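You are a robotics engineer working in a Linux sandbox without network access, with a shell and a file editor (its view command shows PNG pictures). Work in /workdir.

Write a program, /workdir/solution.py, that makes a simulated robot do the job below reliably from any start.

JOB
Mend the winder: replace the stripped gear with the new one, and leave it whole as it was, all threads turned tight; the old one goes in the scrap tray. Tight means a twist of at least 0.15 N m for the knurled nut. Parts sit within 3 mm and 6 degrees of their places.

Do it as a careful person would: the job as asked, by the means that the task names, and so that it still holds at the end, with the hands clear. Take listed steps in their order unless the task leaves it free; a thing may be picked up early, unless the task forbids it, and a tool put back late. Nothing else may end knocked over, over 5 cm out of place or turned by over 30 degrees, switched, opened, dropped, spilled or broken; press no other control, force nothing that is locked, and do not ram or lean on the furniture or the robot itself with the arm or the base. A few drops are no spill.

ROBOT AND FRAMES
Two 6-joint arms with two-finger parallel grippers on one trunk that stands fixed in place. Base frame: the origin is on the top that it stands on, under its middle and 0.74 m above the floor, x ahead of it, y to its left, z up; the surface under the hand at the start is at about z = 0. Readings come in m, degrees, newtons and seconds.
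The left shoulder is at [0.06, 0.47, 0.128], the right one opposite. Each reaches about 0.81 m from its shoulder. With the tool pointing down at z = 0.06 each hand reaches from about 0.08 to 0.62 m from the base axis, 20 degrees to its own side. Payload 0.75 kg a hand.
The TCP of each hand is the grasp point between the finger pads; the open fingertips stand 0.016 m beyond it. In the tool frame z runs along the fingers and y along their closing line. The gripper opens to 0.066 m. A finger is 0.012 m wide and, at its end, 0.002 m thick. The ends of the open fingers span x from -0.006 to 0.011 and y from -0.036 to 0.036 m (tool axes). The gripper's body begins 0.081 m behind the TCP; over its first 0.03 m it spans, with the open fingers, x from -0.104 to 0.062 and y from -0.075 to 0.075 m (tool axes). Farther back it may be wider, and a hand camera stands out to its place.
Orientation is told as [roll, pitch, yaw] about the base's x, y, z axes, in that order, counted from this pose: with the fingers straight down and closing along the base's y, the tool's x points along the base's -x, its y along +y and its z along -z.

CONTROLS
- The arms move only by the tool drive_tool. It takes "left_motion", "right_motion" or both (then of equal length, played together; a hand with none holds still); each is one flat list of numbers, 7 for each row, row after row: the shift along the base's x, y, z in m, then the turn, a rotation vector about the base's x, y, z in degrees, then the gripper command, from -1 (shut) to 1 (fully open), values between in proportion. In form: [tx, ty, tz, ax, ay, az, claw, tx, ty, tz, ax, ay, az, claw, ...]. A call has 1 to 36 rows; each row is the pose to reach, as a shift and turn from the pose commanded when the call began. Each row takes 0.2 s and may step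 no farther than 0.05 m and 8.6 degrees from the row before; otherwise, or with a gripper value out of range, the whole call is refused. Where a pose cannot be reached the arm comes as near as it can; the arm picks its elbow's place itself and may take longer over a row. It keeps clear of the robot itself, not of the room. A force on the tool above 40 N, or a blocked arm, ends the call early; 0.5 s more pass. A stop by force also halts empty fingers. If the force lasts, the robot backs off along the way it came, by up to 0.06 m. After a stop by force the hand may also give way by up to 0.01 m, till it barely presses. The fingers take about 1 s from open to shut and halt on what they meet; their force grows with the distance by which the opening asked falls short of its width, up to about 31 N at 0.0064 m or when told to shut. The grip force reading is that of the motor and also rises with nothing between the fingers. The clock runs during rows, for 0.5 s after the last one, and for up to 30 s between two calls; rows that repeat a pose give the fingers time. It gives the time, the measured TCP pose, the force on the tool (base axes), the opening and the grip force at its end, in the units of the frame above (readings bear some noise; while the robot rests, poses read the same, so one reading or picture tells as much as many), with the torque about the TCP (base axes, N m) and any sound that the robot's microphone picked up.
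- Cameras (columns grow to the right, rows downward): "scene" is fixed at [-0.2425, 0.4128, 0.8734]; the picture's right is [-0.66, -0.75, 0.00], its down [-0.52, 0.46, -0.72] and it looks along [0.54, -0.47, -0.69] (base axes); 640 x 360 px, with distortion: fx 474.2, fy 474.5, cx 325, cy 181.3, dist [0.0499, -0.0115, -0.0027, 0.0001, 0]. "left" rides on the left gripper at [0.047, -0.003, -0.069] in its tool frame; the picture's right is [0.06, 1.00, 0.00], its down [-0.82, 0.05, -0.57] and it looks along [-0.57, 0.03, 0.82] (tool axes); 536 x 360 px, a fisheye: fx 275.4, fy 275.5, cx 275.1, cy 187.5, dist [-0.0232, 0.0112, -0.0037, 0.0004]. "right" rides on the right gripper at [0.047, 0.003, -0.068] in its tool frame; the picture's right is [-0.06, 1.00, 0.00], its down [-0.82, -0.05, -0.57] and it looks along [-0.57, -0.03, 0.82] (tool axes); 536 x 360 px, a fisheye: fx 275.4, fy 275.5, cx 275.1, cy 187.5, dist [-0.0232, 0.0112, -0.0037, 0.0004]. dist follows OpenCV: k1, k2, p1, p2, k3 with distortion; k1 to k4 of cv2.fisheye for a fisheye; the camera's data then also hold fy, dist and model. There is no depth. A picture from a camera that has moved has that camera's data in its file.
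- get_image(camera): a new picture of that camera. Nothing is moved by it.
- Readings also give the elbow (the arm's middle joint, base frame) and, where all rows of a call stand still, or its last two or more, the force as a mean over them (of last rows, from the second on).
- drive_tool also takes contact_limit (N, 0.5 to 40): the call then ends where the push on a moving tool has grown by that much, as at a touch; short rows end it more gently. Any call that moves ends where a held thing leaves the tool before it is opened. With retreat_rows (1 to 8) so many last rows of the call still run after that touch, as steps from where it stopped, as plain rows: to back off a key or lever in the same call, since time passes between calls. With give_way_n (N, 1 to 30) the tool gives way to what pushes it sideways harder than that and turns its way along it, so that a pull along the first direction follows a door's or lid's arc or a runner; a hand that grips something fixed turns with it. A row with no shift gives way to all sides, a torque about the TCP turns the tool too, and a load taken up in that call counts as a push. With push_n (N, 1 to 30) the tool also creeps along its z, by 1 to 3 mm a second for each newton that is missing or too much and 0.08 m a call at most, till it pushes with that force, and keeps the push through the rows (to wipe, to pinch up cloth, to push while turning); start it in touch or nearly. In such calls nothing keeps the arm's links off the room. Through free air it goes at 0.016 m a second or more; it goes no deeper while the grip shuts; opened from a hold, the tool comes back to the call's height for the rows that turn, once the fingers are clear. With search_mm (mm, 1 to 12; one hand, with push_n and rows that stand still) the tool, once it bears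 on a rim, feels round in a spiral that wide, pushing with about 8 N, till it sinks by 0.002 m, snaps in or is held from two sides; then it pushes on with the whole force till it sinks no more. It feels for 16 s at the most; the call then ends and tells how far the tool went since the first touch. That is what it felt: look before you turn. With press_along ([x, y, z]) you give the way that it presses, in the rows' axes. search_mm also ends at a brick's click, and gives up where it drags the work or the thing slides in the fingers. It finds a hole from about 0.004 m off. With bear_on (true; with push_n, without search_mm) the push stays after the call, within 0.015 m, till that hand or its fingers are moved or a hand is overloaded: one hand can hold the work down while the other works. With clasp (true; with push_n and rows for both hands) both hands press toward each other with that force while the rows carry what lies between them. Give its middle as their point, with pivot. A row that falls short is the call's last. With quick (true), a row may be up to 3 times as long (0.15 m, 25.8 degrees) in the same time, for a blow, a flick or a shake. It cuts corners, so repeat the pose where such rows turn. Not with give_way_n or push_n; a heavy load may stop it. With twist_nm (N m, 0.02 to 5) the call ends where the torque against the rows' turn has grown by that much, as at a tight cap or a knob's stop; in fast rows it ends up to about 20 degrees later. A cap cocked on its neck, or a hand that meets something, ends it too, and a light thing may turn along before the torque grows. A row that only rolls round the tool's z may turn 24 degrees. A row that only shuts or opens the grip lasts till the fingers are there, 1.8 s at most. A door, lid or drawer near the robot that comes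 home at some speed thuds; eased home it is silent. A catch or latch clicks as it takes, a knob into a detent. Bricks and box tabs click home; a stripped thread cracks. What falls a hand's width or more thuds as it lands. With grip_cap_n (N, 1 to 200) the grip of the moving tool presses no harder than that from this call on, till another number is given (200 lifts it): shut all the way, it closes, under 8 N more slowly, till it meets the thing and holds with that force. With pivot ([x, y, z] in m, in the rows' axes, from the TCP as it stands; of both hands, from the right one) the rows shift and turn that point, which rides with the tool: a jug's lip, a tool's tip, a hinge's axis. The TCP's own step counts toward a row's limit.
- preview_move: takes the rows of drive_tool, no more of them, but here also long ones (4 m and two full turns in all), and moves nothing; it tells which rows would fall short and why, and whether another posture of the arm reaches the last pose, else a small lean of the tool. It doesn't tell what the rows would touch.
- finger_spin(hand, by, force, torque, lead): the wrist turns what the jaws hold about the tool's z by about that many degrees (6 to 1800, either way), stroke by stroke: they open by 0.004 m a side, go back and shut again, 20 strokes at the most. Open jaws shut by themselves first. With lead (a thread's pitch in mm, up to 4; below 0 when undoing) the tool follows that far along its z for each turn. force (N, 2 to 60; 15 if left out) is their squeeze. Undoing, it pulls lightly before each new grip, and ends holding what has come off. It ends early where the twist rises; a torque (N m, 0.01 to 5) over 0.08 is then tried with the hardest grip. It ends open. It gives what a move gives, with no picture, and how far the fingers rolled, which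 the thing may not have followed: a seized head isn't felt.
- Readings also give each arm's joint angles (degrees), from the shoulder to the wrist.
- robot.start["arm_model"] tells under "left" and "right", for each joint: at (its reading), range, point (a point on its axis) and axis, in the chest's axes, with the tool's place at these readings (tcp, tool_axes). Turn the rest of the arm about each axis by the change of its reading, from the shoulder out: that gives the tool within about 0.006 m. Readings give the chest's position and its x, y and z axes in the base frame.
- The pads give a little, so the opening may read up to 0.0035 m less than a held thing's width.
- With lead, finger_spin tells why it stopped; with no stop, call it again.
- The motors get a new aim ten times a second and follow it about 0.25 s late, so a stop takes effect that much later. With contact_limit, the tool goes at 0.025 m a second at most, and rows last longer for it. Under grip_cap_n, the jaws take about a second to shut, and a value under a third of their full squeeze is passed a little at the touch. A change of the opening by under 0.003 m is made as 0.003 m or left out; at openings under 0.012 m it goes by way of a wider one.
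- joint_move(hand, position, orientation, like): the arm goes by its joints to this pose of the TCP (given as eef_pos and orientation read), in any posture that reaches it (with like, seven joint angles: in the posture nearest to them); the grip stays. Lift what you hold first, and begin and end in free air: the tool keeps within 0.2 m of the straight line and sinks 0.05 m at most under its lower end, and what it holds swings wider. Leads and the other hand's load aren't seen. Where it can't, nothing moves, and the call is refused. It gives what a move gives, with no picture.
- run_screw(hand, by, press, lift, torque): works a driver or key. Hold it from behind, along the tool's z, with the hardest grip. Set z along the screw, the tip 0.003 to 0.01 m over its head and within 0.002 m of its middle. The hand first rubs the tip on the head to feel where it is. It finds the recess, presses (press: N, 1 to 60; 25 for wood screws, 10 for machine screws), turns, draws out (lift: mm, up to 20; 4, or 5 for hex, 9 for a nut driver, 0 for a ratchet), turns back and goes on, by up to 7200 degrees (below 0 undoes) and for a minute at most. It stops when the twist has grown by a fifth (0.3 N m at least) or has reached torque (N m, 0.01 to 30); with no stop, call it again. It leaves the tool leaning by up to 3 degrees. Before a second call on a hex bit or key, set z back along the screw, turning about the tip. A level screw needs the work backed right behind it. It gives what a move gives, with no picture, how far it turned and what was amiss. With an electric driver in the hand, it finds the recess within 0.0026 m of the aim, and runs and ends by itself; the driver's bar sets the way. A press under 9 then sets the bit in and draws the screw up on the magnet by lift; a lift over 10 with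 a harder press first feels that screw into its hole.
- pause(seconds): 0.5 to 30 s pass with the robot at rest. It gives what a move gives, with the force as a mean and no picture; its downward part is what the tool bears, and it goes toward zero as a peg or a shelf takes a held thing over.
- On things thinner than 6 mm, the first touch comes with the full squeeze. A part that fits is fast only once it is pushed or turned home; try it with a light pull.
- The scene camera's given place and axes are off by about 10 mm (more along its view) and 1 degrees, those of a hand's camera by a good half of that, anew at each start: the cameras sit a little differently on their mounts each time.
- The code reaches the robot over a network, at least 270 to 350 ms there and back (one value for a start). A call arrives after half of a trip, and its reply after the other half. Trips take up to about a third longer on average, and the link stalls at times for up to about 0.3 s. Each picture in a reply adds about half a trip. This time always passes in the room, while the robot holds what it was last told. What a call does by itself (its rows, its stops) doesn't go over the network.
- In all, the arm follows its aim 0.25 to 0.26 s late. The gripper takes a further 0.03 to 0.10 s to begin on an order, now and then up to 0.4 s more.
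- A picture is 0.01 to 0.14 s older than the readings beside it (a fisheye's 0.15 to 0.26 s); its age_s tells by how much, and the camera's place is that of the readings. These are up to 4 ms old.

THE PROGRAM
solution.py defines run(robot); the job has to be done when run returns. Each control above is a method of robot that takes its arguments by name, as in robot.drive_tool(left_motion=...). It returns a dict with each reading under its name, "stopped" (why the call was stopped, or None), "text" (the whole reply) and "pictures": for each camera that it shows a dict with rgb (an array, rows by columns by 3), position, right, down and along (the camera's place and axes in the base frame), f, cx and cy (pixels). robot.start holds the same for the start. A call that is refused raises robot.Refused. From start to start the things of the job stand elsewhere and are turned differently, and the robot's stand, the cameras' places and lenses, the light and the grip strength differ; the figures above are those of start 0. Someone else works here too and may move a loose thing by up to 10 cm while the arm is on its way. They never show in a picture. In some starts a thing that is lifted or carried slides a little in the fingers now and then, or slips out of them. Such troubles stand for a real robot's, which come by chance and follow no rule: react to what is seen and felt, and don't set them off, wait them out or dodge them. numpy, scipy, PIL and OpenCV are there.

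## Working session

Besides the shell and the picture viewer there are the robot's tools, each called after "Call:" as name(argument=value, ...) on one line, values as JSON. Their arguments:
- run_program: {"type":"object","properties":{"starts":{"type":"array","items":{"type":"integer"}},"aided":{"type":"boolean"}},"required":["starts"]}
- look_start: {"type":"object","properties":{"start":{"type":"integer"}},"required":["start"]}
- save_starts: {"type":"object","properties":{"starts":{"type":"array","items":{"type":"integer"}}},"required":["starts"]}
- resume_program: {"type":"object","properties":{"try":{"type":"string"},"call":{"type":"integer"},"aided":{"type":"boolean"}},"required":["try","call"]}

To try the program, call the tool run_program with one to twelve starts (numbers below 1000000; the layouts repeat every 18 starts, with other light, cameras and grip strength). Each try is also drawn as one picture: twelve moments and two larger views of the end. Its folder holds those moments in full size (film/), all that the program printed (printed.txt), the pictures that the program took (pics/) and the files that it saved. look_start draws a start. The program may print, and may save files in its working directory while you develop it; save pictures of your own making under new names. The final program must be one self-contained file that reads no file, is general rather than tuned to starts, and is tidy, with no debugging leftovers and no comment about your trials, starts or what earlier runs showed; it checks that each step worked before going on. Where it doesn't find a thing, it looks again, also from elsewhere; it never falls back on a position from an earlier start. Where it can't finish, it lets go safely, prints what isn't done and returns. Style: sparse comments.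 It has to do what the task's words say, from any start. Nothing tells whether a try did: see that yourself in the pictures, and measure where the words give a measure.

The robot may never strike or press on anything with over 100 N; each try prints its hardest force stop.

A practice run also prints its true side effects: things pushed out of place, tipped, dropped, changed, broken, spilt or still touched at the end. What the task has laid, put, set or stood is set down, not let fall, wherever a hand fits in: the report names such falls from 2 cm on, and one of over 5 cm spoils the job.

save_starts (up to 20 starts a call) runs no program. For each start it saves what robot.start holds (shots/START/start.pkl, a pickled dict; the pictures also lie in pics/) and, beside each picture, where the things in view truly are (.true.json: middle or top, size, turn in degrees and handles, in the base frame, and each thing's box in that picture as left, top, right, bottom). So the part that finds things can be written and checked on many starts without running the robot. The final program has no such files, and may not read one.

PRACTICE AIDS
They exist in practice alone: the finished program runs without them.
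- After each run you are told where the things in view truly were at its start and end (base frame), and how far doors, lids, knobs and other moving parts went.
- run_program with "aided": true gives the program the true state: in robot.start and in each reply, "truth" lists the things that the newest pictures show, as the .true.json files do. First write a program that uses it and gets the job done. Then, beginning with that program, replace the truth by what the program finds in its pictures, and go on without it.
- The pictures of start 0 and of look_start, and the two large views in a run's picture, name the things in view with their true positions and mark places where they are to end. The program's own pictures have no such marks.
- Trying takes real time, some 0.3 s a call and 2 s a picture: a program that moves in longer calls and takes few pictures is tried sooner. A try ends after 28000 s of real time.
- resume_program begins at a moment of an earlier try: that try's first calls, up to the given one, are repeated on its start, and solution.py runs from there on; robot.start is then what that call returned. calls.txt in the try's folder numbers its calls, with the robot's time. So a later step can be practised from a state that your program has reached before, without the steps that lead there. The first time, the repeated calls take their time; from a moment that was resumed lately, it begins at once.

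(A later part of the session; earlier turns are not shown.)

View /workdir/tmp/a.png

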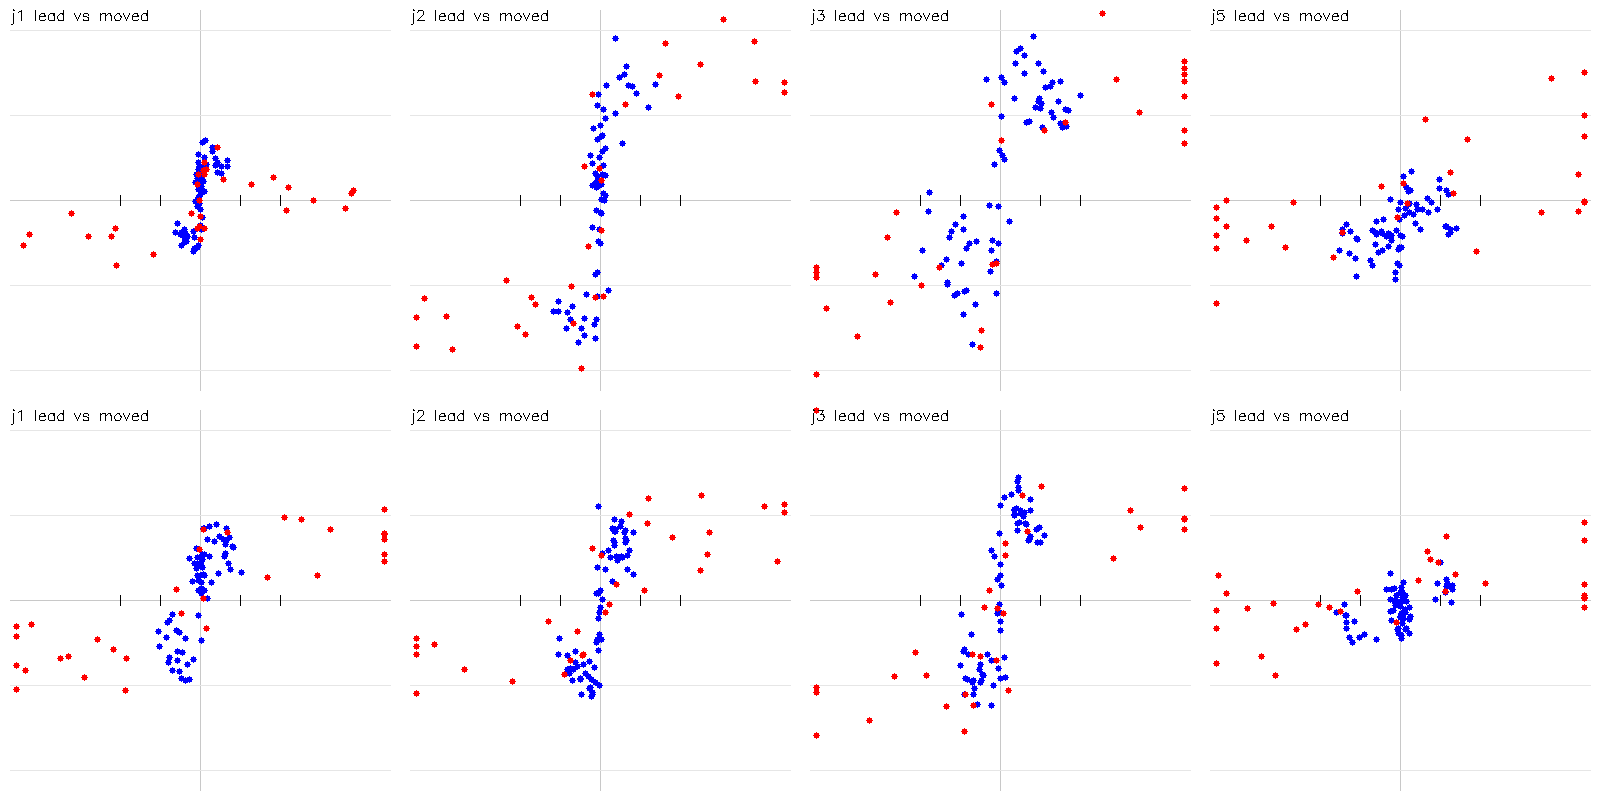

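```bash
cd /workdir && ls -la . src tmp runs && cat build.sh && cat src/a_geom.py
```

```text
.:
total 76
drwxr-xr-x  8 agent agent  4096 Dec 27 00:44 .
drwxr-xr-x 22 root  root   4096 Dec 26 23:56 ..
-rwxr-xr-x  1 agent agent   126 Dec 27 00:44 build.sh
drwxr-xr-x  2 agent agent  4096 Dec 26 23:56 pics
drwxr-xr-x  8 agent agent  4096 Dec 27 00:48 runs
drwxr-xr-x 38 agent agent  4096 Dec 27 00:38 shots
-rw-r--r--  1 agent agent 39017 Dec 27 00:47 solution.py
drwxr-xr-x  2 agent agent  4096 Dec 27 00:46 src
drwxr-xr-x  3 agent agent  4096 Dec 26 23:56 start0
drwxr-xr-x  2 agent agent  4096 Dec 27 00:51 tmp

runs:
total 32
drwxr-xr-x 8 agent agent 4096 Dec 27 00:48 .
drwxr-xr-x 8 agent agent 4096 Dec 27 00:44 ..
drwxr-xr-x 3 agent agent 4096 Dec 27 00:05 002_start1
drwxr-xr-x 4 agent agent 4096 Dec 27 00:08 003_start3
drwxr-xr-x 4 agent agent 4096 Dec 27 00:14 004_start10
drwxr-xr-x 4 agent agent 4096 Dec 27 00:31 005_start10
drwxr-xr-x 4 agent agent 4096 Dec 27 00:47 007_start10
drwxr-xr-x 4 agent agent 4096 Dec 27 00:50 008_start10

src:
total 68
drwxr-xr-x 2 agent agent  4096 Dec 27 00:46 .
drwxr-xr-x 8 agent agent  4096 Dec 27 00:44 ..
-rw-r--r-- 1 agent agent  5397 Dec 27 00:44 a_geom.py
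-rw-r--r-- 1 agent agent 12694 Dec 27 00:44 b_vision.py
-rw-r--r-- 1 agent agent  1626 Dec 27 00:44 c_model.py
-rw-r--r-- 1 agent agent  7822 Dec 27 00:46 d_arm.py
-rw-r--r-- 1 agent agent  2556 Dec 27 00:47 dev.py
-rw-r--r-- 1 agent agent  5138 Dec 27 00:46 e_world.py
-rw-r--r-- 1 agent agent  1036 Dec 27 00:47 exp1.py
-rw-r--r-- 1 agent agent  2004 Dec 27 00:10 explore1.py
-rw-r--r-- 1 agent agent  2748 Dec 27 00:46 run1.py

tmp:
total 11492
drwxr-xr-x 2 agent agent    4096 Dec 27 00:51 .
drwxr-xr-x 8 agent agent    4096 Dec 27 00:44 ..
-rw-r--r-- 1 agent agent   43107 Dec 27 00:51 a.png
-rw-r--r-- 1 agent agent 2170489 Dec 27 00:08 b.png
-rw-r--r-- 1 agent agent    1034 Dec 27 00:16 colstat.py
-rw-r--r-- 1 agent agent     976 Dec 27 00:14 crop.py
-rw-r--r-- 1 agent agent  278180 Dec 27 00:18 f19.png
-rw-r--r-- 1 agent agent  273879 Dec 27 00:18 f2.png
-rw-r--r-- 1 agent agent  283627 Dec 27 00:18 f21.png
-rw-r--r-- 1 agent agent  284239 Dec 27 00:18 f22.png
-rw-r--r-- 1 agent agent    4088 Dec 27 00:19 fing.py
-rw-r--r-- 1 agent agent   60448 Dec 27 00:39 fr.npy
-rw-r--r-- 1 agent agent    1353 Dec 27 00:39 fr.py
-rw-r--r-- 1 agent agent     577 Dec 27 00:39 fr2.py
-rw-r--r-- 1 agent agent     579 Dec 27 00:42 fr3.py
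-rw-r--r-- 1 agent agent     932 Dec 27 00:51 fr4.py
-rw-r--r-- 1 agent agent    3954 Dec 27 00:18 geo1.pkl
-rw-r--r-- 1 agent agent    3052 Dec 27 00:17 geo1.py
-rw-r--r-- 1 agent agent    4047 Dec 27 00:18 geo2.pkl
-rw-r--r-- 1 agent agent    1523 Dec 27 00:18 geo2.py
-rw-r--r-- 1 agent agent    2107 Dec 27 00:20 kin.py
-rw-r--r-- 1 agent agent     810 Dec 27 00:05 ls.py
-rw-r--r-- 1 agent agent 2074369 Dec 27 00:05 m0.png
-rw-r--r-- 1 agent agent 2100505 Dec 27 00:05 m1.png
-rw-r--r-- 1 agent agent 2186228 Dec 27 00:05 m2.png
-rw-r--r-- 1 agent agent     728 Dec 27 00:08 mont.py
-rw-r--r-- 1 agent agent     278 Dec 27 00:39 mount10.pkl
-rw-r--r-- 1 agent agent      52 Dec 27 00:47 t.py
-rw-r--r-- 1 agent agent     972 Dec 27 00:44 t1.py
-rw-r--r-- 1 agent agent     188 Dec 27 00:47 t2.py
-rw-r--r-- 1 agent agent    7152 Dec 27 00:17 trk.py
-rw-r--r-- 1 agent agent 1865278 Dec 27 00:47 w.pkl
-rw-r--r-- 1 agent agent   39205 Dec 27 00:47 x.py
#!/bin/bash
# build.sh extra-files... : joins the sources into solution.py
cd /workdir; cat src/[a-z]_*.py "$@" > solution.py
"""Mend the yarn winder: strip it down, swap the middle gear, and build it up again."""
import cv2
import numpy as np
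from scipy.optimize import least_squares
from scipy.spatial.transform import Rotation

MM = 0.001
DEG = np.pi / 180
UP = np.array([0.0, 0.0, 1.0])
TOOL_DOWN = np.diag([-1.0, 1.0, -1.0])


class Trouble(Exception):
    """A step could not be finished."""


# ---------------------------------------------------------------- poses

def pose(p=(0, 0, 0), R=None):
    T = np.eye(4)
    T[:3, 3] = p
    if R is not None:
        T[:3, :3] = R
    return T


def turn(v):
    return cv2.Rodrigues(np.array(v, float))[0]


def rotvec(R):
    return Rotation.from_matrix(R[:3, :3]).as_rotvec()


def flat(x=0.0, y=0.0, z=0.0, yaw=0.0):
    return pose((x, y, z), turn(UP * yaw))


def hand_pose(p, yaw):
    return pose(p, turn(UP * yaw) @ TOOL_DOWN)


def inv(T):
    return pose(-T[:3, :3].T @ T[:3, 3], T[:3, :3].T)


def apply(T, P):
    return np.asarray(P, float) @ T[:3, :3].T + T[:3, 3]


def shifted(T, d):
    return pose(T[:3, 3] + d, T[:3, :3])


def nudged(T, x):
    """Shift by x[:3] and turn by x[3:] about the pose's own origin, in the outer axes."""
    return pose(T[:3, 3] + x[:3], turn(x[3:6]) @ T[:3, :3])


def gap_between(A, B):
    return np.r_[A[:3, 3] - B[:3, 3], rotvec(A[:3, :3] @ B[:3, :3].T)]


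def wrap(a, period=2 * np.pi):
    return (a + period / 2) % period - period / 2


def yaw_of(T):
    return np.arctan2(T[1, 0] - T[0, 1], T[0, 0] + T[1, 1])


def hand_yaw(T):
    return yaw_of(T[:3, :3] @ TOOL_DOWN)


def tilt_of(T):
    return np.arccos(min(1.0, abs(T[2, 2])))


def unit(v):
    return v / np.maximum(np.linalg.norm(v, axis=-1, keepdims=True), 1e-12)


def norm(v):
    return float(np.linalg.norm(v))


# ---------------------------------------------------------------- solids

class Box:
    def __init__(self, colour, lo, hi, edges=True):
        self.colour, self.edges = colour, edges
        self.lo, self.hi = np.array(lo) * MM, np.array(hi) * MM

    def hit(self, eye, rays):
        step = 1 / np.where(np.abs(rays) < 1e-12, 1e-12, rays)
        a, b = (self.lo - eye) * step, (self.hi - eye) * step
        enter = np.minimum(a, b)
        t = enter.max(1)
        return np.where((t < np.maximum(a, b).min(1)) & (t > 0), t, np.inf), enter.argmax(1) == 2

    def bounds(self):
        return (self.lo + self.hi) / 2, norm(self.hi - self.lo) / 2

    def point(self, c):
        return self.lo + c * (self.hi - self.lo)

    def outline(self, eye, spacing):
        spots, ways = [], []
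        for k in range(3):
            n = max(1, int((self.hi[k] - self.lo[k]) / spacing))
            for a, b in ((0, 0), (0, 1), (1, 0), (1, 1)):
                c = np.zeros((n, 3))
                c[:, k], c[:, k - 1], c[:, k - 2] = (np.arange(n) + 0.5) / n, a, b
                spots.append(c)
                ways.append(np.tile(np.eye(3)[k], (n, 1)))
        return np.vstack(spots), np.vstack(ways)


class Round:
    """An upright cylinder or cut cone."""

    def __init__(self, colour, x, y, z0, z1, r0, r1=None, edges=True):
        self.colour, self.edges = colour, edges
        self.at = np.array([x, y]) * MM
        self.z0, self.z1, self.r0, self.r1 = z0 * MM, z1 * MM, r0 * MM, (r0 if r1 is None else r1) * MM
        self.slope = (self.r1 - self.r0) / (self.z1 - self.z0)

    def hit(self, eye, rays):
        o, dz = eye[:2] - self.at, np.where(np.abs(rays[:, 2]) < 1e-12, 1e-12, rays[:, 2])
        r = self.r0 + self.slope * (eye[2] - self.z0)
        a = rays[:, 0] ** 2 + rays[:, 1] ** 2 - (self.slope * dz) ** 2
        a = np.where(np.abs(a) < 1e-12, 1e-12, a)
        b = rays[:, :2] @ o - r * self.slope * dz
        disc = b * b - a * (o @ o - r * r)
        t = (-b - np.sqrt(np.maximum(disc, 0))) / a
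        z = eye[2] + t * dz
        side = np.where((disc > 0) & (t > 0) & (z > self.z0) & (z < self.z1), t, np.inf)
        level, radius = (self.z1, self.r1) if eye[2] > self.z0 else (self.z0, self.r0)
        t = (level - eye[2]) / dz
        cap = np.where((t > 0) & (((o + t[:, None] * rays[:, :2]) ** 2).sum(1) < radius ** 2), t, np.inf)
        return np.minimum(side, cap), cap < side

    def bounds(self):
        return np.r_[self.at, (self.z0 + self.z1) / 2], np.hypot(max(self.r0, self.r1), (self.z1 - self.z0) / 2)

    def point(self, c):
        r = self.r0 + (self.r1 - self.r0) * c[:, 2:]
        return np.hstack([self.at + r * c[:, :2], self.z0 + (self.z1 - self.z0) * c[:, 2:]])

    def outline(self, eye, spacing):
        spots, ways = [], []
        for level, radius in ((0, self.r0), (1, self.r1)):
            n = max(10, int(9 * radius / spacing))
            a = np.arange(n) * 2 * np.pi / n
            spots.append(np.c_[np.cos(a), np.sin(a), np.full(n, level)])
            ways.append(np.c_[-np.sin(a), np.cos(a), np.zeros(n)])
        o = eye[:2] - self.at
        k = (self.r0 + self.slope * (eye[2] - self.z0)) / max(norm(o), 1e-9)
        n = int(1.4 * (self.z1 - self.z0) / spacing)
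        if abs(k) < 1 and n:
            for a in np.arctan2(o[1], o[0]) + np.array([-1, 1]) * np.arccos(k):
                spots.append(np.c_[np.full(n, np.cos(a)), np.full(n, np.sin(a)), (np.arange(n) + 0.5) / n])
                ways.append(np.tile(unit(np.array([self.slope * np.cos(a), self.slope * np.sin(a), 1])), (n, 1)))
        return np.vstack(spots), np.vstack(ways)
```

```bash
cd /workdir && cat src/b_vision.py
```

```text
# ---------------------------------------------------------------- pictures

TABLE, CREAM, SLATE, GREEN, GOLD, WOOD, RED, DARK, WHITE, BLUE, STEEL = range(11)
# Mean and spread of log(R/G), log(B/G) and log brightness, counted from the table top's.
PAINT = np.array([
    [0.00, 0.00, -0.10, 0.030, 0.035, 0.40],
    [0.05, -0.08, -0.10, 0.035, 0.040, 0.45],
    [-0.19, 0.11, -0.50, 0.070, 0.060, 0.40],
    [-0.60, 0.00, -0.70, 0.180, 0.090, 0.40],
    [0.22, -0.68, -0.40, 0.120, 0.160, 0.50],
    [0.22, -0.35, -0.35, 0.060, 0.080, 0.35],
    [0.85, -0.05, -0.80, 0.220, 0.100, 0.40],
    [0.00, 0.00, -1.35, 0.100, 0.100, 0.30],
    [0.00, 0.03, 0.15, 0.030, 0.035, 0.25],
    [-0.28, 0.38, -0.40, 0.100, 0.120, 0.40],
    [0.00, 0.03, -0.30, 0.040, 0.050, 0.50]], np.float32)
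ACROSS = np.array([[0, 1], [-1, 0]])


def tone(rgb):
    level = np.log(np.maximum(rgb, 0) + 8)
    return np.stack([level[..., 0] - level[..., 1], level[..., 2] - level[..., 1], level.mean(-1)], -1)


def sample(image, uv):
    uv = uv.astype(np.float32)
    return cv2.remap(image, uv[..., 0], uv[..., 1], cv2.INTER_CUBIC, borderMode=cv2.BORDER_REPLICATE)


class View:
    def __init__(self, picture, white=None):
        self.rgb = picture["rgb"].astype(np.float32)
        self.f = np.array([picture["f"], picture["fy"]])
        self.centre = np.array([picture["cx"], picture["cy"]])
        self.lens = np.array(picture["dist"], float)
        self.fisheye = picture["model"] == "fisheye"
        u, _, vt = np.linalg.svd(np.array([picture["right"], picture["down"], picture["along"]]).T)
        self.told = pose(picture["position"], u @ vt)
        self.height, self.width = self.rgb.shape[:2]
        self.free = np.ones((self.height, self.width), np.uint8)
        if self.fisheye:
            y, x = np.mgrid[:self.height, :self.width]
            self.free[np.hypot(x - self.centre[0], y - self.centre[1]) > 1.04 * self.f[0]] = 0
        self.raw = tone(cv2.GaussianBlur(self.rgb, (0, 0), 1.0))
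        self.white = white

    def table_tone(self, cam, scene=()):
        """The commonest light tone where the table should be in sight."""
        uv = np.mgrid[4:self.width:5, 4:self.height:5].reshape(2, -1).T
        uv = uv[self.sees(uv)]
        rays = self.rays(uv)
        depth, colour, _, _ = cast(cam, rays, scene)
        at = apply(cam, rays * depth[:, None])
        uv = uv[(colour == TABLE) & (np.abs(at[:, 0] - 0.27) < 0.22) & (np.abs(at[:, 1]) < 0.45)]
        if len(uv) < 200:
            return None
        tones = self.raw[uv[:, 1], uv[:, 0]]
        tones = tones[tones[:, 2] > np.percentile(tones[:, 2], 80) - 0.35]
        white = np.median(tones, 0)
        for _ in range(4):
            off = np.linalg.norm(tones[:, :2] - white[:2], axis=1)
            white = np.median(tones[off <= max(0.035, np.percentile(off, 20))], 0)
        return white

    def misfit(self, colour, tones=None):
        tones = self.raw if tones is None else tones
        return (((tones - self.white - PAINT[colour, ..., :3]) / PAINT[colour, ..., 3:]) ** 2).sum(-1)

    def project(self, P):
        if not self.fisheye:
            K = np.array([[self.f[0], 0, self.centre[0]], [0, self.f[1], self.centre[1]], [0, 0, 1]])
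            return cv2.projectPoints(P, np.zeros(3), np.zeros(3), K, self.lens)[0][:, 0]
        r = np.maximum(np.hypot(P[:, 0], P[:, 1]), 1e-9)
        a = np.arctan2(r, P[:, 2])
        return self.centre + self.f * P[:, :2] * (a * self.bend(np.minimum(a, 1.5)) / r)[:, None]

    def bend(self, a):
        k, a2 = self.lens, a * a
        return 1 + a2 * (k[0] + a2 * (k[1] + a2 * (k[2] + a2 * k[3])))

    def rays(self, uv):
        m = (uv - self.centre) / self.f
        if not self.fisheye:
            return unit(np.c_[cv2.undistortPoints(m[:, None], np.eye(3), self.lens)[:, 0], np.ones(len(m))])
        a = r = np.maximum(np.linalg.norm(m, axis=1), 1e-9)
        for _ in range(3):
            a = r / self.bend(np.minimum(a, 1.5))
        return np.c_[m * (np.sin(a) / r)[:, None], np.cos(a)]

    def sees(self, uv):
        x, y = np.round(uv).astype(int).T
        inside = (x > 2) & (x < self.width - 3) & (y > 2) & (y < self.height - 3)
        return inside & (self.free[y.clip(0, self.height - 1), x.clip(0, self.width - 1)] > 0)

    def on_level(self, cam, uv, z):
        rays = self.rays(np.atleast_2d(uv).astype(float)) @ cam[:3, :3].T
        return cam[:3, 3] + rays * ((z - cam[2, 3]) / np.minimum(rays[:, 2], -1e-3))[:, None]

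    def normals(self, P, ways):
        uv = self.project(P)
        return uv, unit(self.project(P + 1e-4 * ways) - uv) @ ACROSS

    def profiles(self, uv, normals, reach):
        """Along each normal: the places tried, the colours before and after, and the slope between."""
        s = np.arange(-reach - 3, reach + 3.1, 0.5)
        at = uv[:, None] + s[:, None] * normals[:, None]
        rgb = sum(sample(self.rgb, at + k * (normals @ ACROSS)[:, None]) for k in (-1.2, 0, 1.2)) / 3
        cut = [rgb[:, k:k + len(s) - 12] for k in range(13)]
        before, after = sum(cut[:4]) / 4, sum(cut[9:]) / 4
        slope = ((cut[7] + cut[8] - cut[4] - cut[5]) * unit(after - before)).sum(-1) / 3
        return s[6:-6], before, after, slope


def best_step(s, slope, score):
    """The best scoring peak of each slope, to a fraction of a pixel."""
    peak = np.zeros(slope.shape, bool)
    peak[:, 1:-1] = (slope[:, 1:-1] >= slope[:, :-2]) & (slope[:, 1:-1] > slope[:, 2:])
    score = score * peak
    i, k = np.arange(len(slope)), score.argmax(1).clip(1, len(s) - 2)
    a, b, c = slope[i, k - 1], slope[i, k], slope[i, k + 1]
    return s[k] + (0.25 * (a - c) / np.minimum(a - 2 * b + c, -1e-6)).clip(-0.5, 0.5), score[i, k]


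def cast(cam, rays, scene):
    """What each ray meets first: its distance, colour, whether it faces up, and the part's index."""
    rays = rays @ cam[:3, :3].T
    depth = np.where(rays[:, 2] < -1e-6, -cam[2, 3] / np.minimum(rays[:, 2], -1e-6), 9.0)
    colour, top, owner = np.full(len(rays), TABLE), np.ones(len(rays), bool), np.full(len(rays), -1)
    for i, (T, solids) in enumerate(scene):
        eye, ways = apply(inv(T), cam[:3, 3]), rays @ T[:3, :3]
        for solid in solids:
            middle, radius = solid.bounds()
            along = ways @ (middle - eye)
            k = np.flatnonzero(along ** 2 > (middle - eye) @ (middle - eye) - radius ** 2)
            t, cap = solid.hit(eye, ways[k])
            near = t < depth[k]
            k = k[near]
            depth[k], colour[k], top[k], owner[k] = t[near], solid.colour, cap[near], i
    return depth, colour, top, owner


class Edges:
    """Points on the edges of a scene that a camera should see, and where the picture has them."""

    def __init__(self, view, cam, scene, wanted, reach):
        rows = [np.zeros((0, 14))]
        for i in wanted:
            M = inv(cam) @ scene[i][0]
            eye = inv(M)[:3, 3]
            for j, solid in enumerate(scene[i][1]):
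                if solid.edges:
                    spots, ways = solid.outline(eye, 3 * MM)
                    P = solid.point(spots)
                    rows.append(np.c_[np.tile([i, j], (len(P), 1)), spots, P, apply(M, P), ways @ M[:3, :3].T])
        rows = np.vstack(rows)
        uv, n = view.normals(rows[:, 8:11], rows[:, 11:])
        keep = view.sees(uv + 3 * n) & view.sees(uv - 3 * n)
        rows, uv, n = rows[keep], uv[keep], n[keep]
        probes = uv[:, None] + np.array([-2.6, -0.6, 0, 0.6, 2.6])[:, None] * n[:, None]
        depth, colour, top, _ = (a.reshape(-1, 5) for a in cast(cam, view.rays(probes.reshape(-1, 2)), scene))
        crease = (top[:, 0] == top[:, 1]) & (top[:, 3] == top[:, 4]) & (top[:, 1] != top[:, 3])
        keep = ((depth[:, 2] > np.linalg.norm(rows[:, 8:11], axis=1) - 0.7 * MM)
                & (colour[:, 0] == colour[:, 1]) & (colour[:, 3] == colour[:, 4])
                & ((colour[:, 1] != colour[:, 3]) | crease))
        self.rows, self.uv, self.normal = rows[keep], uv[keep], n[keep]
        self.owner, self.point = self.rows[:, 0].astype(int), self.rows[:, 5:8]
        self.aim, self.found = self.uv, np.zeros(len(self.uv), bool)
        self.sharp = colour[keep, 1] != colour[keep, 3]
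        if keep.any():
            self.seek(view, colour[keep][:, [1, 3]], top[keep][:, [1, 3]].astype(float), reach)

    def seek(self, view, colour, top, reach):
        s, before, after, slope = view.profiles(self.uv, self.normal, reach)
        before, after = tone(before), tone(after)
        a, b = PAINT[colour[:, 0]], PAINT[colour[:, 1]]
        change = b[:, :3] - a[:, :3]
        change[:, 2] += 0.4 * (top[:, 1] - top[:, 0])
        weight = change / (a[:, 3:] ** 2 + b[:, 3:] ** 2)
        weight /= (weight * change).sum(1, keepdims=True)
        step = ((after - before) * weight[:, None]).sum(-1)
        miss = view.misfit(colour[:, :1], before) + view.misfit(colour[:, 1:], after)
        score = np.minimum(step, 1.2) * np.exp(-miss / 40 - 0.3 * (s / reach) ** 2) * (slope > 3) * slope / (abs(slope) + 6)
        shift, score = best_step(s, slope, score)
        self.aim, self.found = self.uv + shift[:, None] * self.normal, score > 0.15

    def offsets(self, view, cam, poses):
        M = (inv(cam) @ np.array(poses))[self.owner]
        P = (M[:, :3, :3] @ self.point[:, :, None])[:, :, 0] + M[:, :3, 3]
        return ((view.project(P) - self.aim) * self.normal).sum(1)


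def robust_step(residual, x, information, scale, use, noise=1.0):
    """One Gauss-Newton step with outliers weighted down and a prior around zero."""
    r0 = residual(x)[use]
    J = np.array([(residual(x + 1e-5 * e)[use] - r0) / 1e-5 for e in np.eye(len(x))]).T
    step = np.zeros(len(x))
    for _ in range(6):
        w = 1 / (1 + ((r0 + J @ step) / scale) ** 2) / noise ** 2
        H = (J.T * w) @ J + information
        step = -np.linalg.solve(H, (J.T * w) @ r0 + information @ x)
    return x + step, H


# ---------------------------------------------------------------- fingers

def finger_corners(gap, side):
    """One finger's outline from its far root over the tip to its near shoulder, in the tool frame."""
    corners = np.array([[-12.9, 0, -41.6], [-3.1, 0, 16], [6.9, 0, 16], [6.9, 1.5, 16], [16.4, 11.5, -21.6]]) * MM
    return (corners + [0, gap / 2, 0]) * [1, side, 1]


def finger_edges(gap):
    points, ways = [], []
    for side in (1, -1):
        c = finger_corners(gap, side)
        for a, b, t in ((0, 1, np.linspace(0.2, 0.96, 25)), (1, 2, np.linspace(0.2, 0.8, 10)),
                        (3, 4, np.linspace(0.06, 0.7, 20))):
            points.append(c[a] + t[:, None] * (c[b] - c[a]))
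            ways.append(np.tile(-side * unit(c[b] - c[a]), (len(t), 1)))
    return np.vstack(points), np.vstack(ways)


def hide_fingers(view, mount, gap):
    hidden = np.zeros_like(view.free)
    for side in (1, -1):
        c = finger_corners(gap, side)
        shoulder, out = c[3] + 0.7 * (c[4] - c[3]), np.array([0, 0.15 * side, 0])
        root = c[0] + 0.5 * (c[0] - c[1])
        ring = np.array([root, c[1], c[2], c[3], shoulder, shoulder + out, root + out, root])
        P = np.vstack([np.linspace(a, b, 12) for a, b in zip(ring, ring[1:])])
        cv2.fillPoly(hidden, [np.round(view.project(apply(inv(mount), P))).astype(np.int32)], 1)
    view.free[cv2.dilate(hidden, np.ones((5, 5), np.uint8)) > 0] = 0


def find_mount(view, told, gap):
    """The camera's true place on the hand, from the fingers in its picture; None if they are unclear."""
    points, ways = finger_edges(gap)

    def outline(x):
        M = inv(nudged(told, x))
        return view.normals(apply(M, points), ways @ M[:3, :3].T)

    def contrast(x):
        uv, n = outline(x)
        inside, outside = sample(view.raw[..., 2], np.array([uv - 4 * n, uv + 4 * n]))
        return (outside - inside).clip(-1, 1).sum()

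    grid = np.mgrid[-12:12.1:1.5, -12:12.1:1.5, -12:12.1:6].reshape(3, -1).T * MM
    x = max((np.r_[told[:3, :3] @ g, 0, 0, 0] for g in grid), key=contrast)
    information = np.diag(1 / np.array([4 * MM] * 3 + [0.6 * DEG] * 3) ** 2)
    for reach in (12, 8, 5, 3, 2, 2):
        uv, n = outline(x)
        s, before, after, slope = view.profiles(uv, n, reach)
        shift, score = best_step(s, slope, slope * (after.sum(-1) > before.sum(-1)) / (before.mean(-1) + 10))
        aim, use = uv + shift[:, None] * n, (score > 0.2) & view.sees(uv)
        x, _ = robust_step(lambda y: ((outline(y)[0] - aim) * n).sum(1), x, information, 0.2 * reach, use, 0.5)
    good = use & (np.abs(((outline(x)[0] - aim) * n).sum(1)) < 0.8)
    tips = np.r_[25:35, 80:90]
    return nudged(told, x) if good.mean() > 0.75 and good[tips].mean() > 0.7 else None
```

```bash
cd /workdir && cat src/c_model.py src/d_arm.py
```

```text
# ---------------------------------------------------------------- the winder, in mm, x from crank to cone

class Part:
    def __init__(self, name, solids, home=(0, 0, 0)):
        self.name, self.solids = name, solids
        self.home = pose(np.array(home) * MM)
        self.place(None, np.eye(4), FIXED)

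    def place(self, parent, T, slack):
        """parent carries the part (None is the table); slack is how far T may be off, in the parent's axes."""
        self.parent, self.T, self.slack = parent, T, np.array(slack, float)


def slack(xy, z, tilt, yaw):
    return np.array([xy * MM, xy * MM, z * MM, tilt * DEG, tilt * DEG, yaw * DEG])


FIXED = slack(0, 0, 0, 0)


def make_parts():
    body = [Box(SLATE, (-134, -59.2, 3.4), (134, 59.2, 17.9)), Box(CREAM, (-120, -51.5, 17.9), (90, 51.5, 44)),
            Round(DARK, -55, 0, 44, 78, 7.5), Round(DARK, 41, 0, 44, 70, 7.5, edges=False)]
    nut = [Round(GOLD, 0, 0, 0, 13.8, 13)]
    parts = [
        Part("winder", body),
        Part("cover", [Box(CREAM, (-105, -51.5, 0), (105, 51.5, 5)), Box(CREAM, (4.4, -29.5, 5), (15.2, 29.5, 21))], (-15, 0, 44)),
        Part("cone nut", nut, (77, -33, 49)),
        Part("crank nut", nut, (-105.1, 33, 49)),
        Part("crank", [Round(RED, 0, 0, 0, 21.8, 11.8), Box(RED, (-48, -6.8, 15), (0, 6.8, 20)),
                       Round(WOOD, -48.3, 0, 21.5, 52.8, 8.7)], (-55.1, 0, 64)),
        Part("cone", [Round(GREEN, 0, 0, 0, 14, 12, edges=False), Round(GREEN, 0, 0, 14, 17.7, 29.9),
                      Round(GREEN, 0, 0, 17.7, 96, 19.7, 14.3)], (41, 0, 56))]
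    return {part.name: part for part in parts}


# ---------------------------------------------------------------- arms

JOINTS = [0, 1, 3, 4, 5, 6]
OPEN = 0.066


def read_pose(reply, side):
    R = Rotation.from_euler("xyz", reply[side + "_orientation"], degrees=True).as_matrix()
    return pose(reply[side + "_eef_pos"], R @ TOOL_DOWN)


class Arm:
    """One arm. Its joints read q but truly stand at q + bias, and trail their command by lead."""

    def __init__(self, robot, side):
        self.robot, self.side = robot, side
        start = robot.start
        model, chest = start["arm_model"][side], np.array(start["chest position"])
        self.zero = np.array(model["at"])[JOINTS] * DEG
        self.limits = np.array(model["range"])[JOINTS] * DEG
        self.points = np.array(model["point"])[JOINTS] + chest
        self.axes = unit(np.array(model["axis"])[JOINTS])
        u, _, vt = np.linalg.svd(np.array(model["tool_axes"]).T)
        self.tool = pose(model["tcp"] + chest, u @ vt)
        self.shoulder = self.points[1]
        self.length = norm(self.points[2] - self.points[1]) + norm(self.points[4] - self.points[2])
        self.wrist = norm(self.tool[:3, 3] - self.points[4])
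        self.bias, self.lead, self.grit = np.zeros(6), np.zeros(6), np.ones(6)
        self.take(start)
        self.seen_at = self.q
        self.opening = self.gap
        self.mount = inv(read_pose(start, side)) @ View(start["pictures"][side]).told
        self.white = self.holding = None

    def chain(self, q):
        T, points, axes = np.eye(4), [], []
        for p, a, angle in zip(self.points, self.axes, q - self.zero):
            points.append(apply(T, p))
            axes.append(T[:3, :3] @ a)
            R = turn(a * angle)
            T = T @ pose(p - R @ p, R)
        return T @ self.tool, np.array(points), np.array(axes)

    def forward(self, q):
        return self.chain(q)[0]

    def jacobian(self, q):
        T, points, axes = self.chain(q)
        return T, np.vstack([np.cross(axes, T[:3, 3] - points).T, axes.T])

    def solve(self, goal, q):
        for _ in range(25):
            T, J = self.jacobian(q)
            step = np.linalg.solve(J.T @ J + 2e-5 * np.eye(6), J.T @ gap_between(goal, T))
            q = q + step * min(1, 0.3 / max(norm(step), 1e-9))
            if norm(step) < 2e-4:
                break
        return q

    def take(self, reply):
        """Note a reply's readings; the pose is read more finely than the joints, so it refines them."""
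        q = np.array(reply[self.side + "_joint angles"])[JOINTS] * DEG
        T, J = self.jacobian(q)
        w = 1 / np.array([0.1 * MM] * 3 + [0.06 * DEG] * 3) ** 2
        error = gap_between(read_pose(reply, self.side), T)
        self.q = q + np.linalg.solve((J.T * w) @ J + np.eye(6) / (0.08 * DEG) ** 2, (J.T * w) @ error)
        self.gap = reply[self.side + "_finger_gap"]
        self.squeeze = reply[self.side + "_grasp_force"]
        self.force = np.array(reply[self.side + "_wrist_force"])
        self.reply = reply

    @property
    def hand(self):
        return self.forward(self.q + self.bias)

    def spare_reach(self, p):
        """How much farther the arm could stretch with the hand upright at p."""
        return self.length - norm(p + UP * self.wrist - self.shoulder)

    def within_reach(self, p, margin=0.006):
        rise = p[2] + self.wrist - self.shoulder[2]
        most = np.sqrt((self.length - margin) ** 2 - rise ** 2)
        out = p[:2] - self.shoulder[:2]
        return np.r_[self.shoulder[:2] + out * min(1, most / norm(out)), p[2]]

    def friction(self, q):
        """How far each joint trails its command while it moves; the shoulder's share grows with its load."""
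        out = norm((self.chain(q)[1][4] - self.shoulder)[:2])
        return self.grit * np.array([0.25, 0.1 + 1.3 * out, 0.5, 0.15, 0.15, 0.28]) * DEG

    def run(self, path, openings=None, **options):
        """Send joint readings to be reached, one a row, with the commands set ahead by the friction."""
        origin = self.forward(self.q + self.lead)
        q, lead, rows = self.q, self.lead, []
        openings = [self.opening] * len(path) if openings is None else openings
        for goal, opening in zip(path, openings):
            band, move = self.friction(goal), goal - q
            going = np.abs(move) > 0.03 * DEG
            way = np.sign(move)
            lead = np.where(going, way * np.maximum(band, way * lead * (np.abs(move) < 0.5 * DEG)), lead)
            q = np.where(going, goal, q)
            row = gap_between(self.forward(q + lead), origin)
            rows += [*row[:3], *(row[3:] / DEG), float(np.clip(2 * opening / OPEN - 1, -1, 1))]
        reply = self.robot.drive_tool(**{self.side + "_motion": [round(float(v), 5) for v in rows]}, **options)
        before, self.opening = self.q, openings[-1]
        self.take(reply)
        self.lead = q + lead - self.q
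        far = (np.abs(self.q - before) > 4 * DEG) | (np.abs(self.lead) > 6 * DEG)
        self.lead[far] = lead[far]
        return reply

    def posture(self, goal):
        """True joint angles for a pose with the hand about upright, the wrist's roll wrapped into its range."""
        out = goal[:2, 3] - self.shoulder[:2]
        bearing = np.arctan2(out[1], out[0])
        q = np.array([bearing * np.sign(self.axes[0, 2]), 0.2, 1.4, 0, 1.5, 0])
        q[5] = wrap(hand_yaw(goal) - bearing) * np.sign(self.axes[5, 2])
        return self.solve(goal, q)

    def travel(self, goal, height, pace=0.04, **options):
        """Up to the given height, across, and down to the goal."""
        T = self.hand
        here, there = T[:3, 3], goal[:3, 3]
        top = [self.within_reach(np.r_[p[:2], max(p[2], height)], 0.012) for p in (here, there)]
        start, end = pose(top[0], T[:3, :3]), pose(top[1], goal[:3, :3])
        q, q_end = self.q + self.bias, self.posture(end)
        sweep = (q_end - q)[[0, 5]] @ np.sign(self.axes[[0, 5], 2])
        sweep += wrap(hand_yaw(end) - hand_yaw(start) - sweep)
        between = [hand_pose(top[0] + (top[1] - top[0]) * t, hand_yaw(start) + sweep * t)
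                   for t in (1 / 3, 2 / 3) if abs(sweep) > 2]
        goals = [start] * (norm(top[0] - here) > 0.004) + between + [end] + [goal] * (norm(top[1] - there) > 1e-4)
        return self.move(*goals, pace=pace, **options)

    def line(self, goals, pace):
        """Joint readings that take the hand along straight lines through its goals."""
        path, T, q = [], self.hand, self.q + self.bias
        for goal in goals:
            d = gap_between(goal, T)
            n = int(np.ceil(max(norm(d[:3]) / pace, norm(d[3:]) / (7 * DEG), 1e-6)))
            for k in range(1, n + 1):
                step = nudged(T, d * k / n)
                q = self.solve(pose(self.within_reach(step[:3, 3], 0.001), step[:3, :3]), q)
                path.append(q - self.bias)
            T = goal
        return path

    def move(self, *goals, pace=0.035, opening=None, **options):
        path = self.line(goals, pace)
        if opening is not None:
            self.opening = opening
        while path:
            reply = self.run(path[:34] + path[:34][-1:] * (len(path) > 3), **options)
            path = path[34:]
            if reply["stopped"]:
                break
        return reply

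    def settle(self, goal, close=0.6 * MM, tries=4, point=(0, 0, 0)):
        """Edge up to a nearby pose until the given point of the hand is close enough."""
        for _ in range(tries):
            miss = apply(goal, point) - apply(self.hand, point)
            if norm(miss * [1, 1, 0.5]) < close and norm(gap_between(goal, self.hand)[3:]) < 0.7 * DEG:
                return True
            self.move(goal, pace=0.012)
        return False

    def jaws(self, opening, **options):
        return self.run([self.q], [opening], **options)
```

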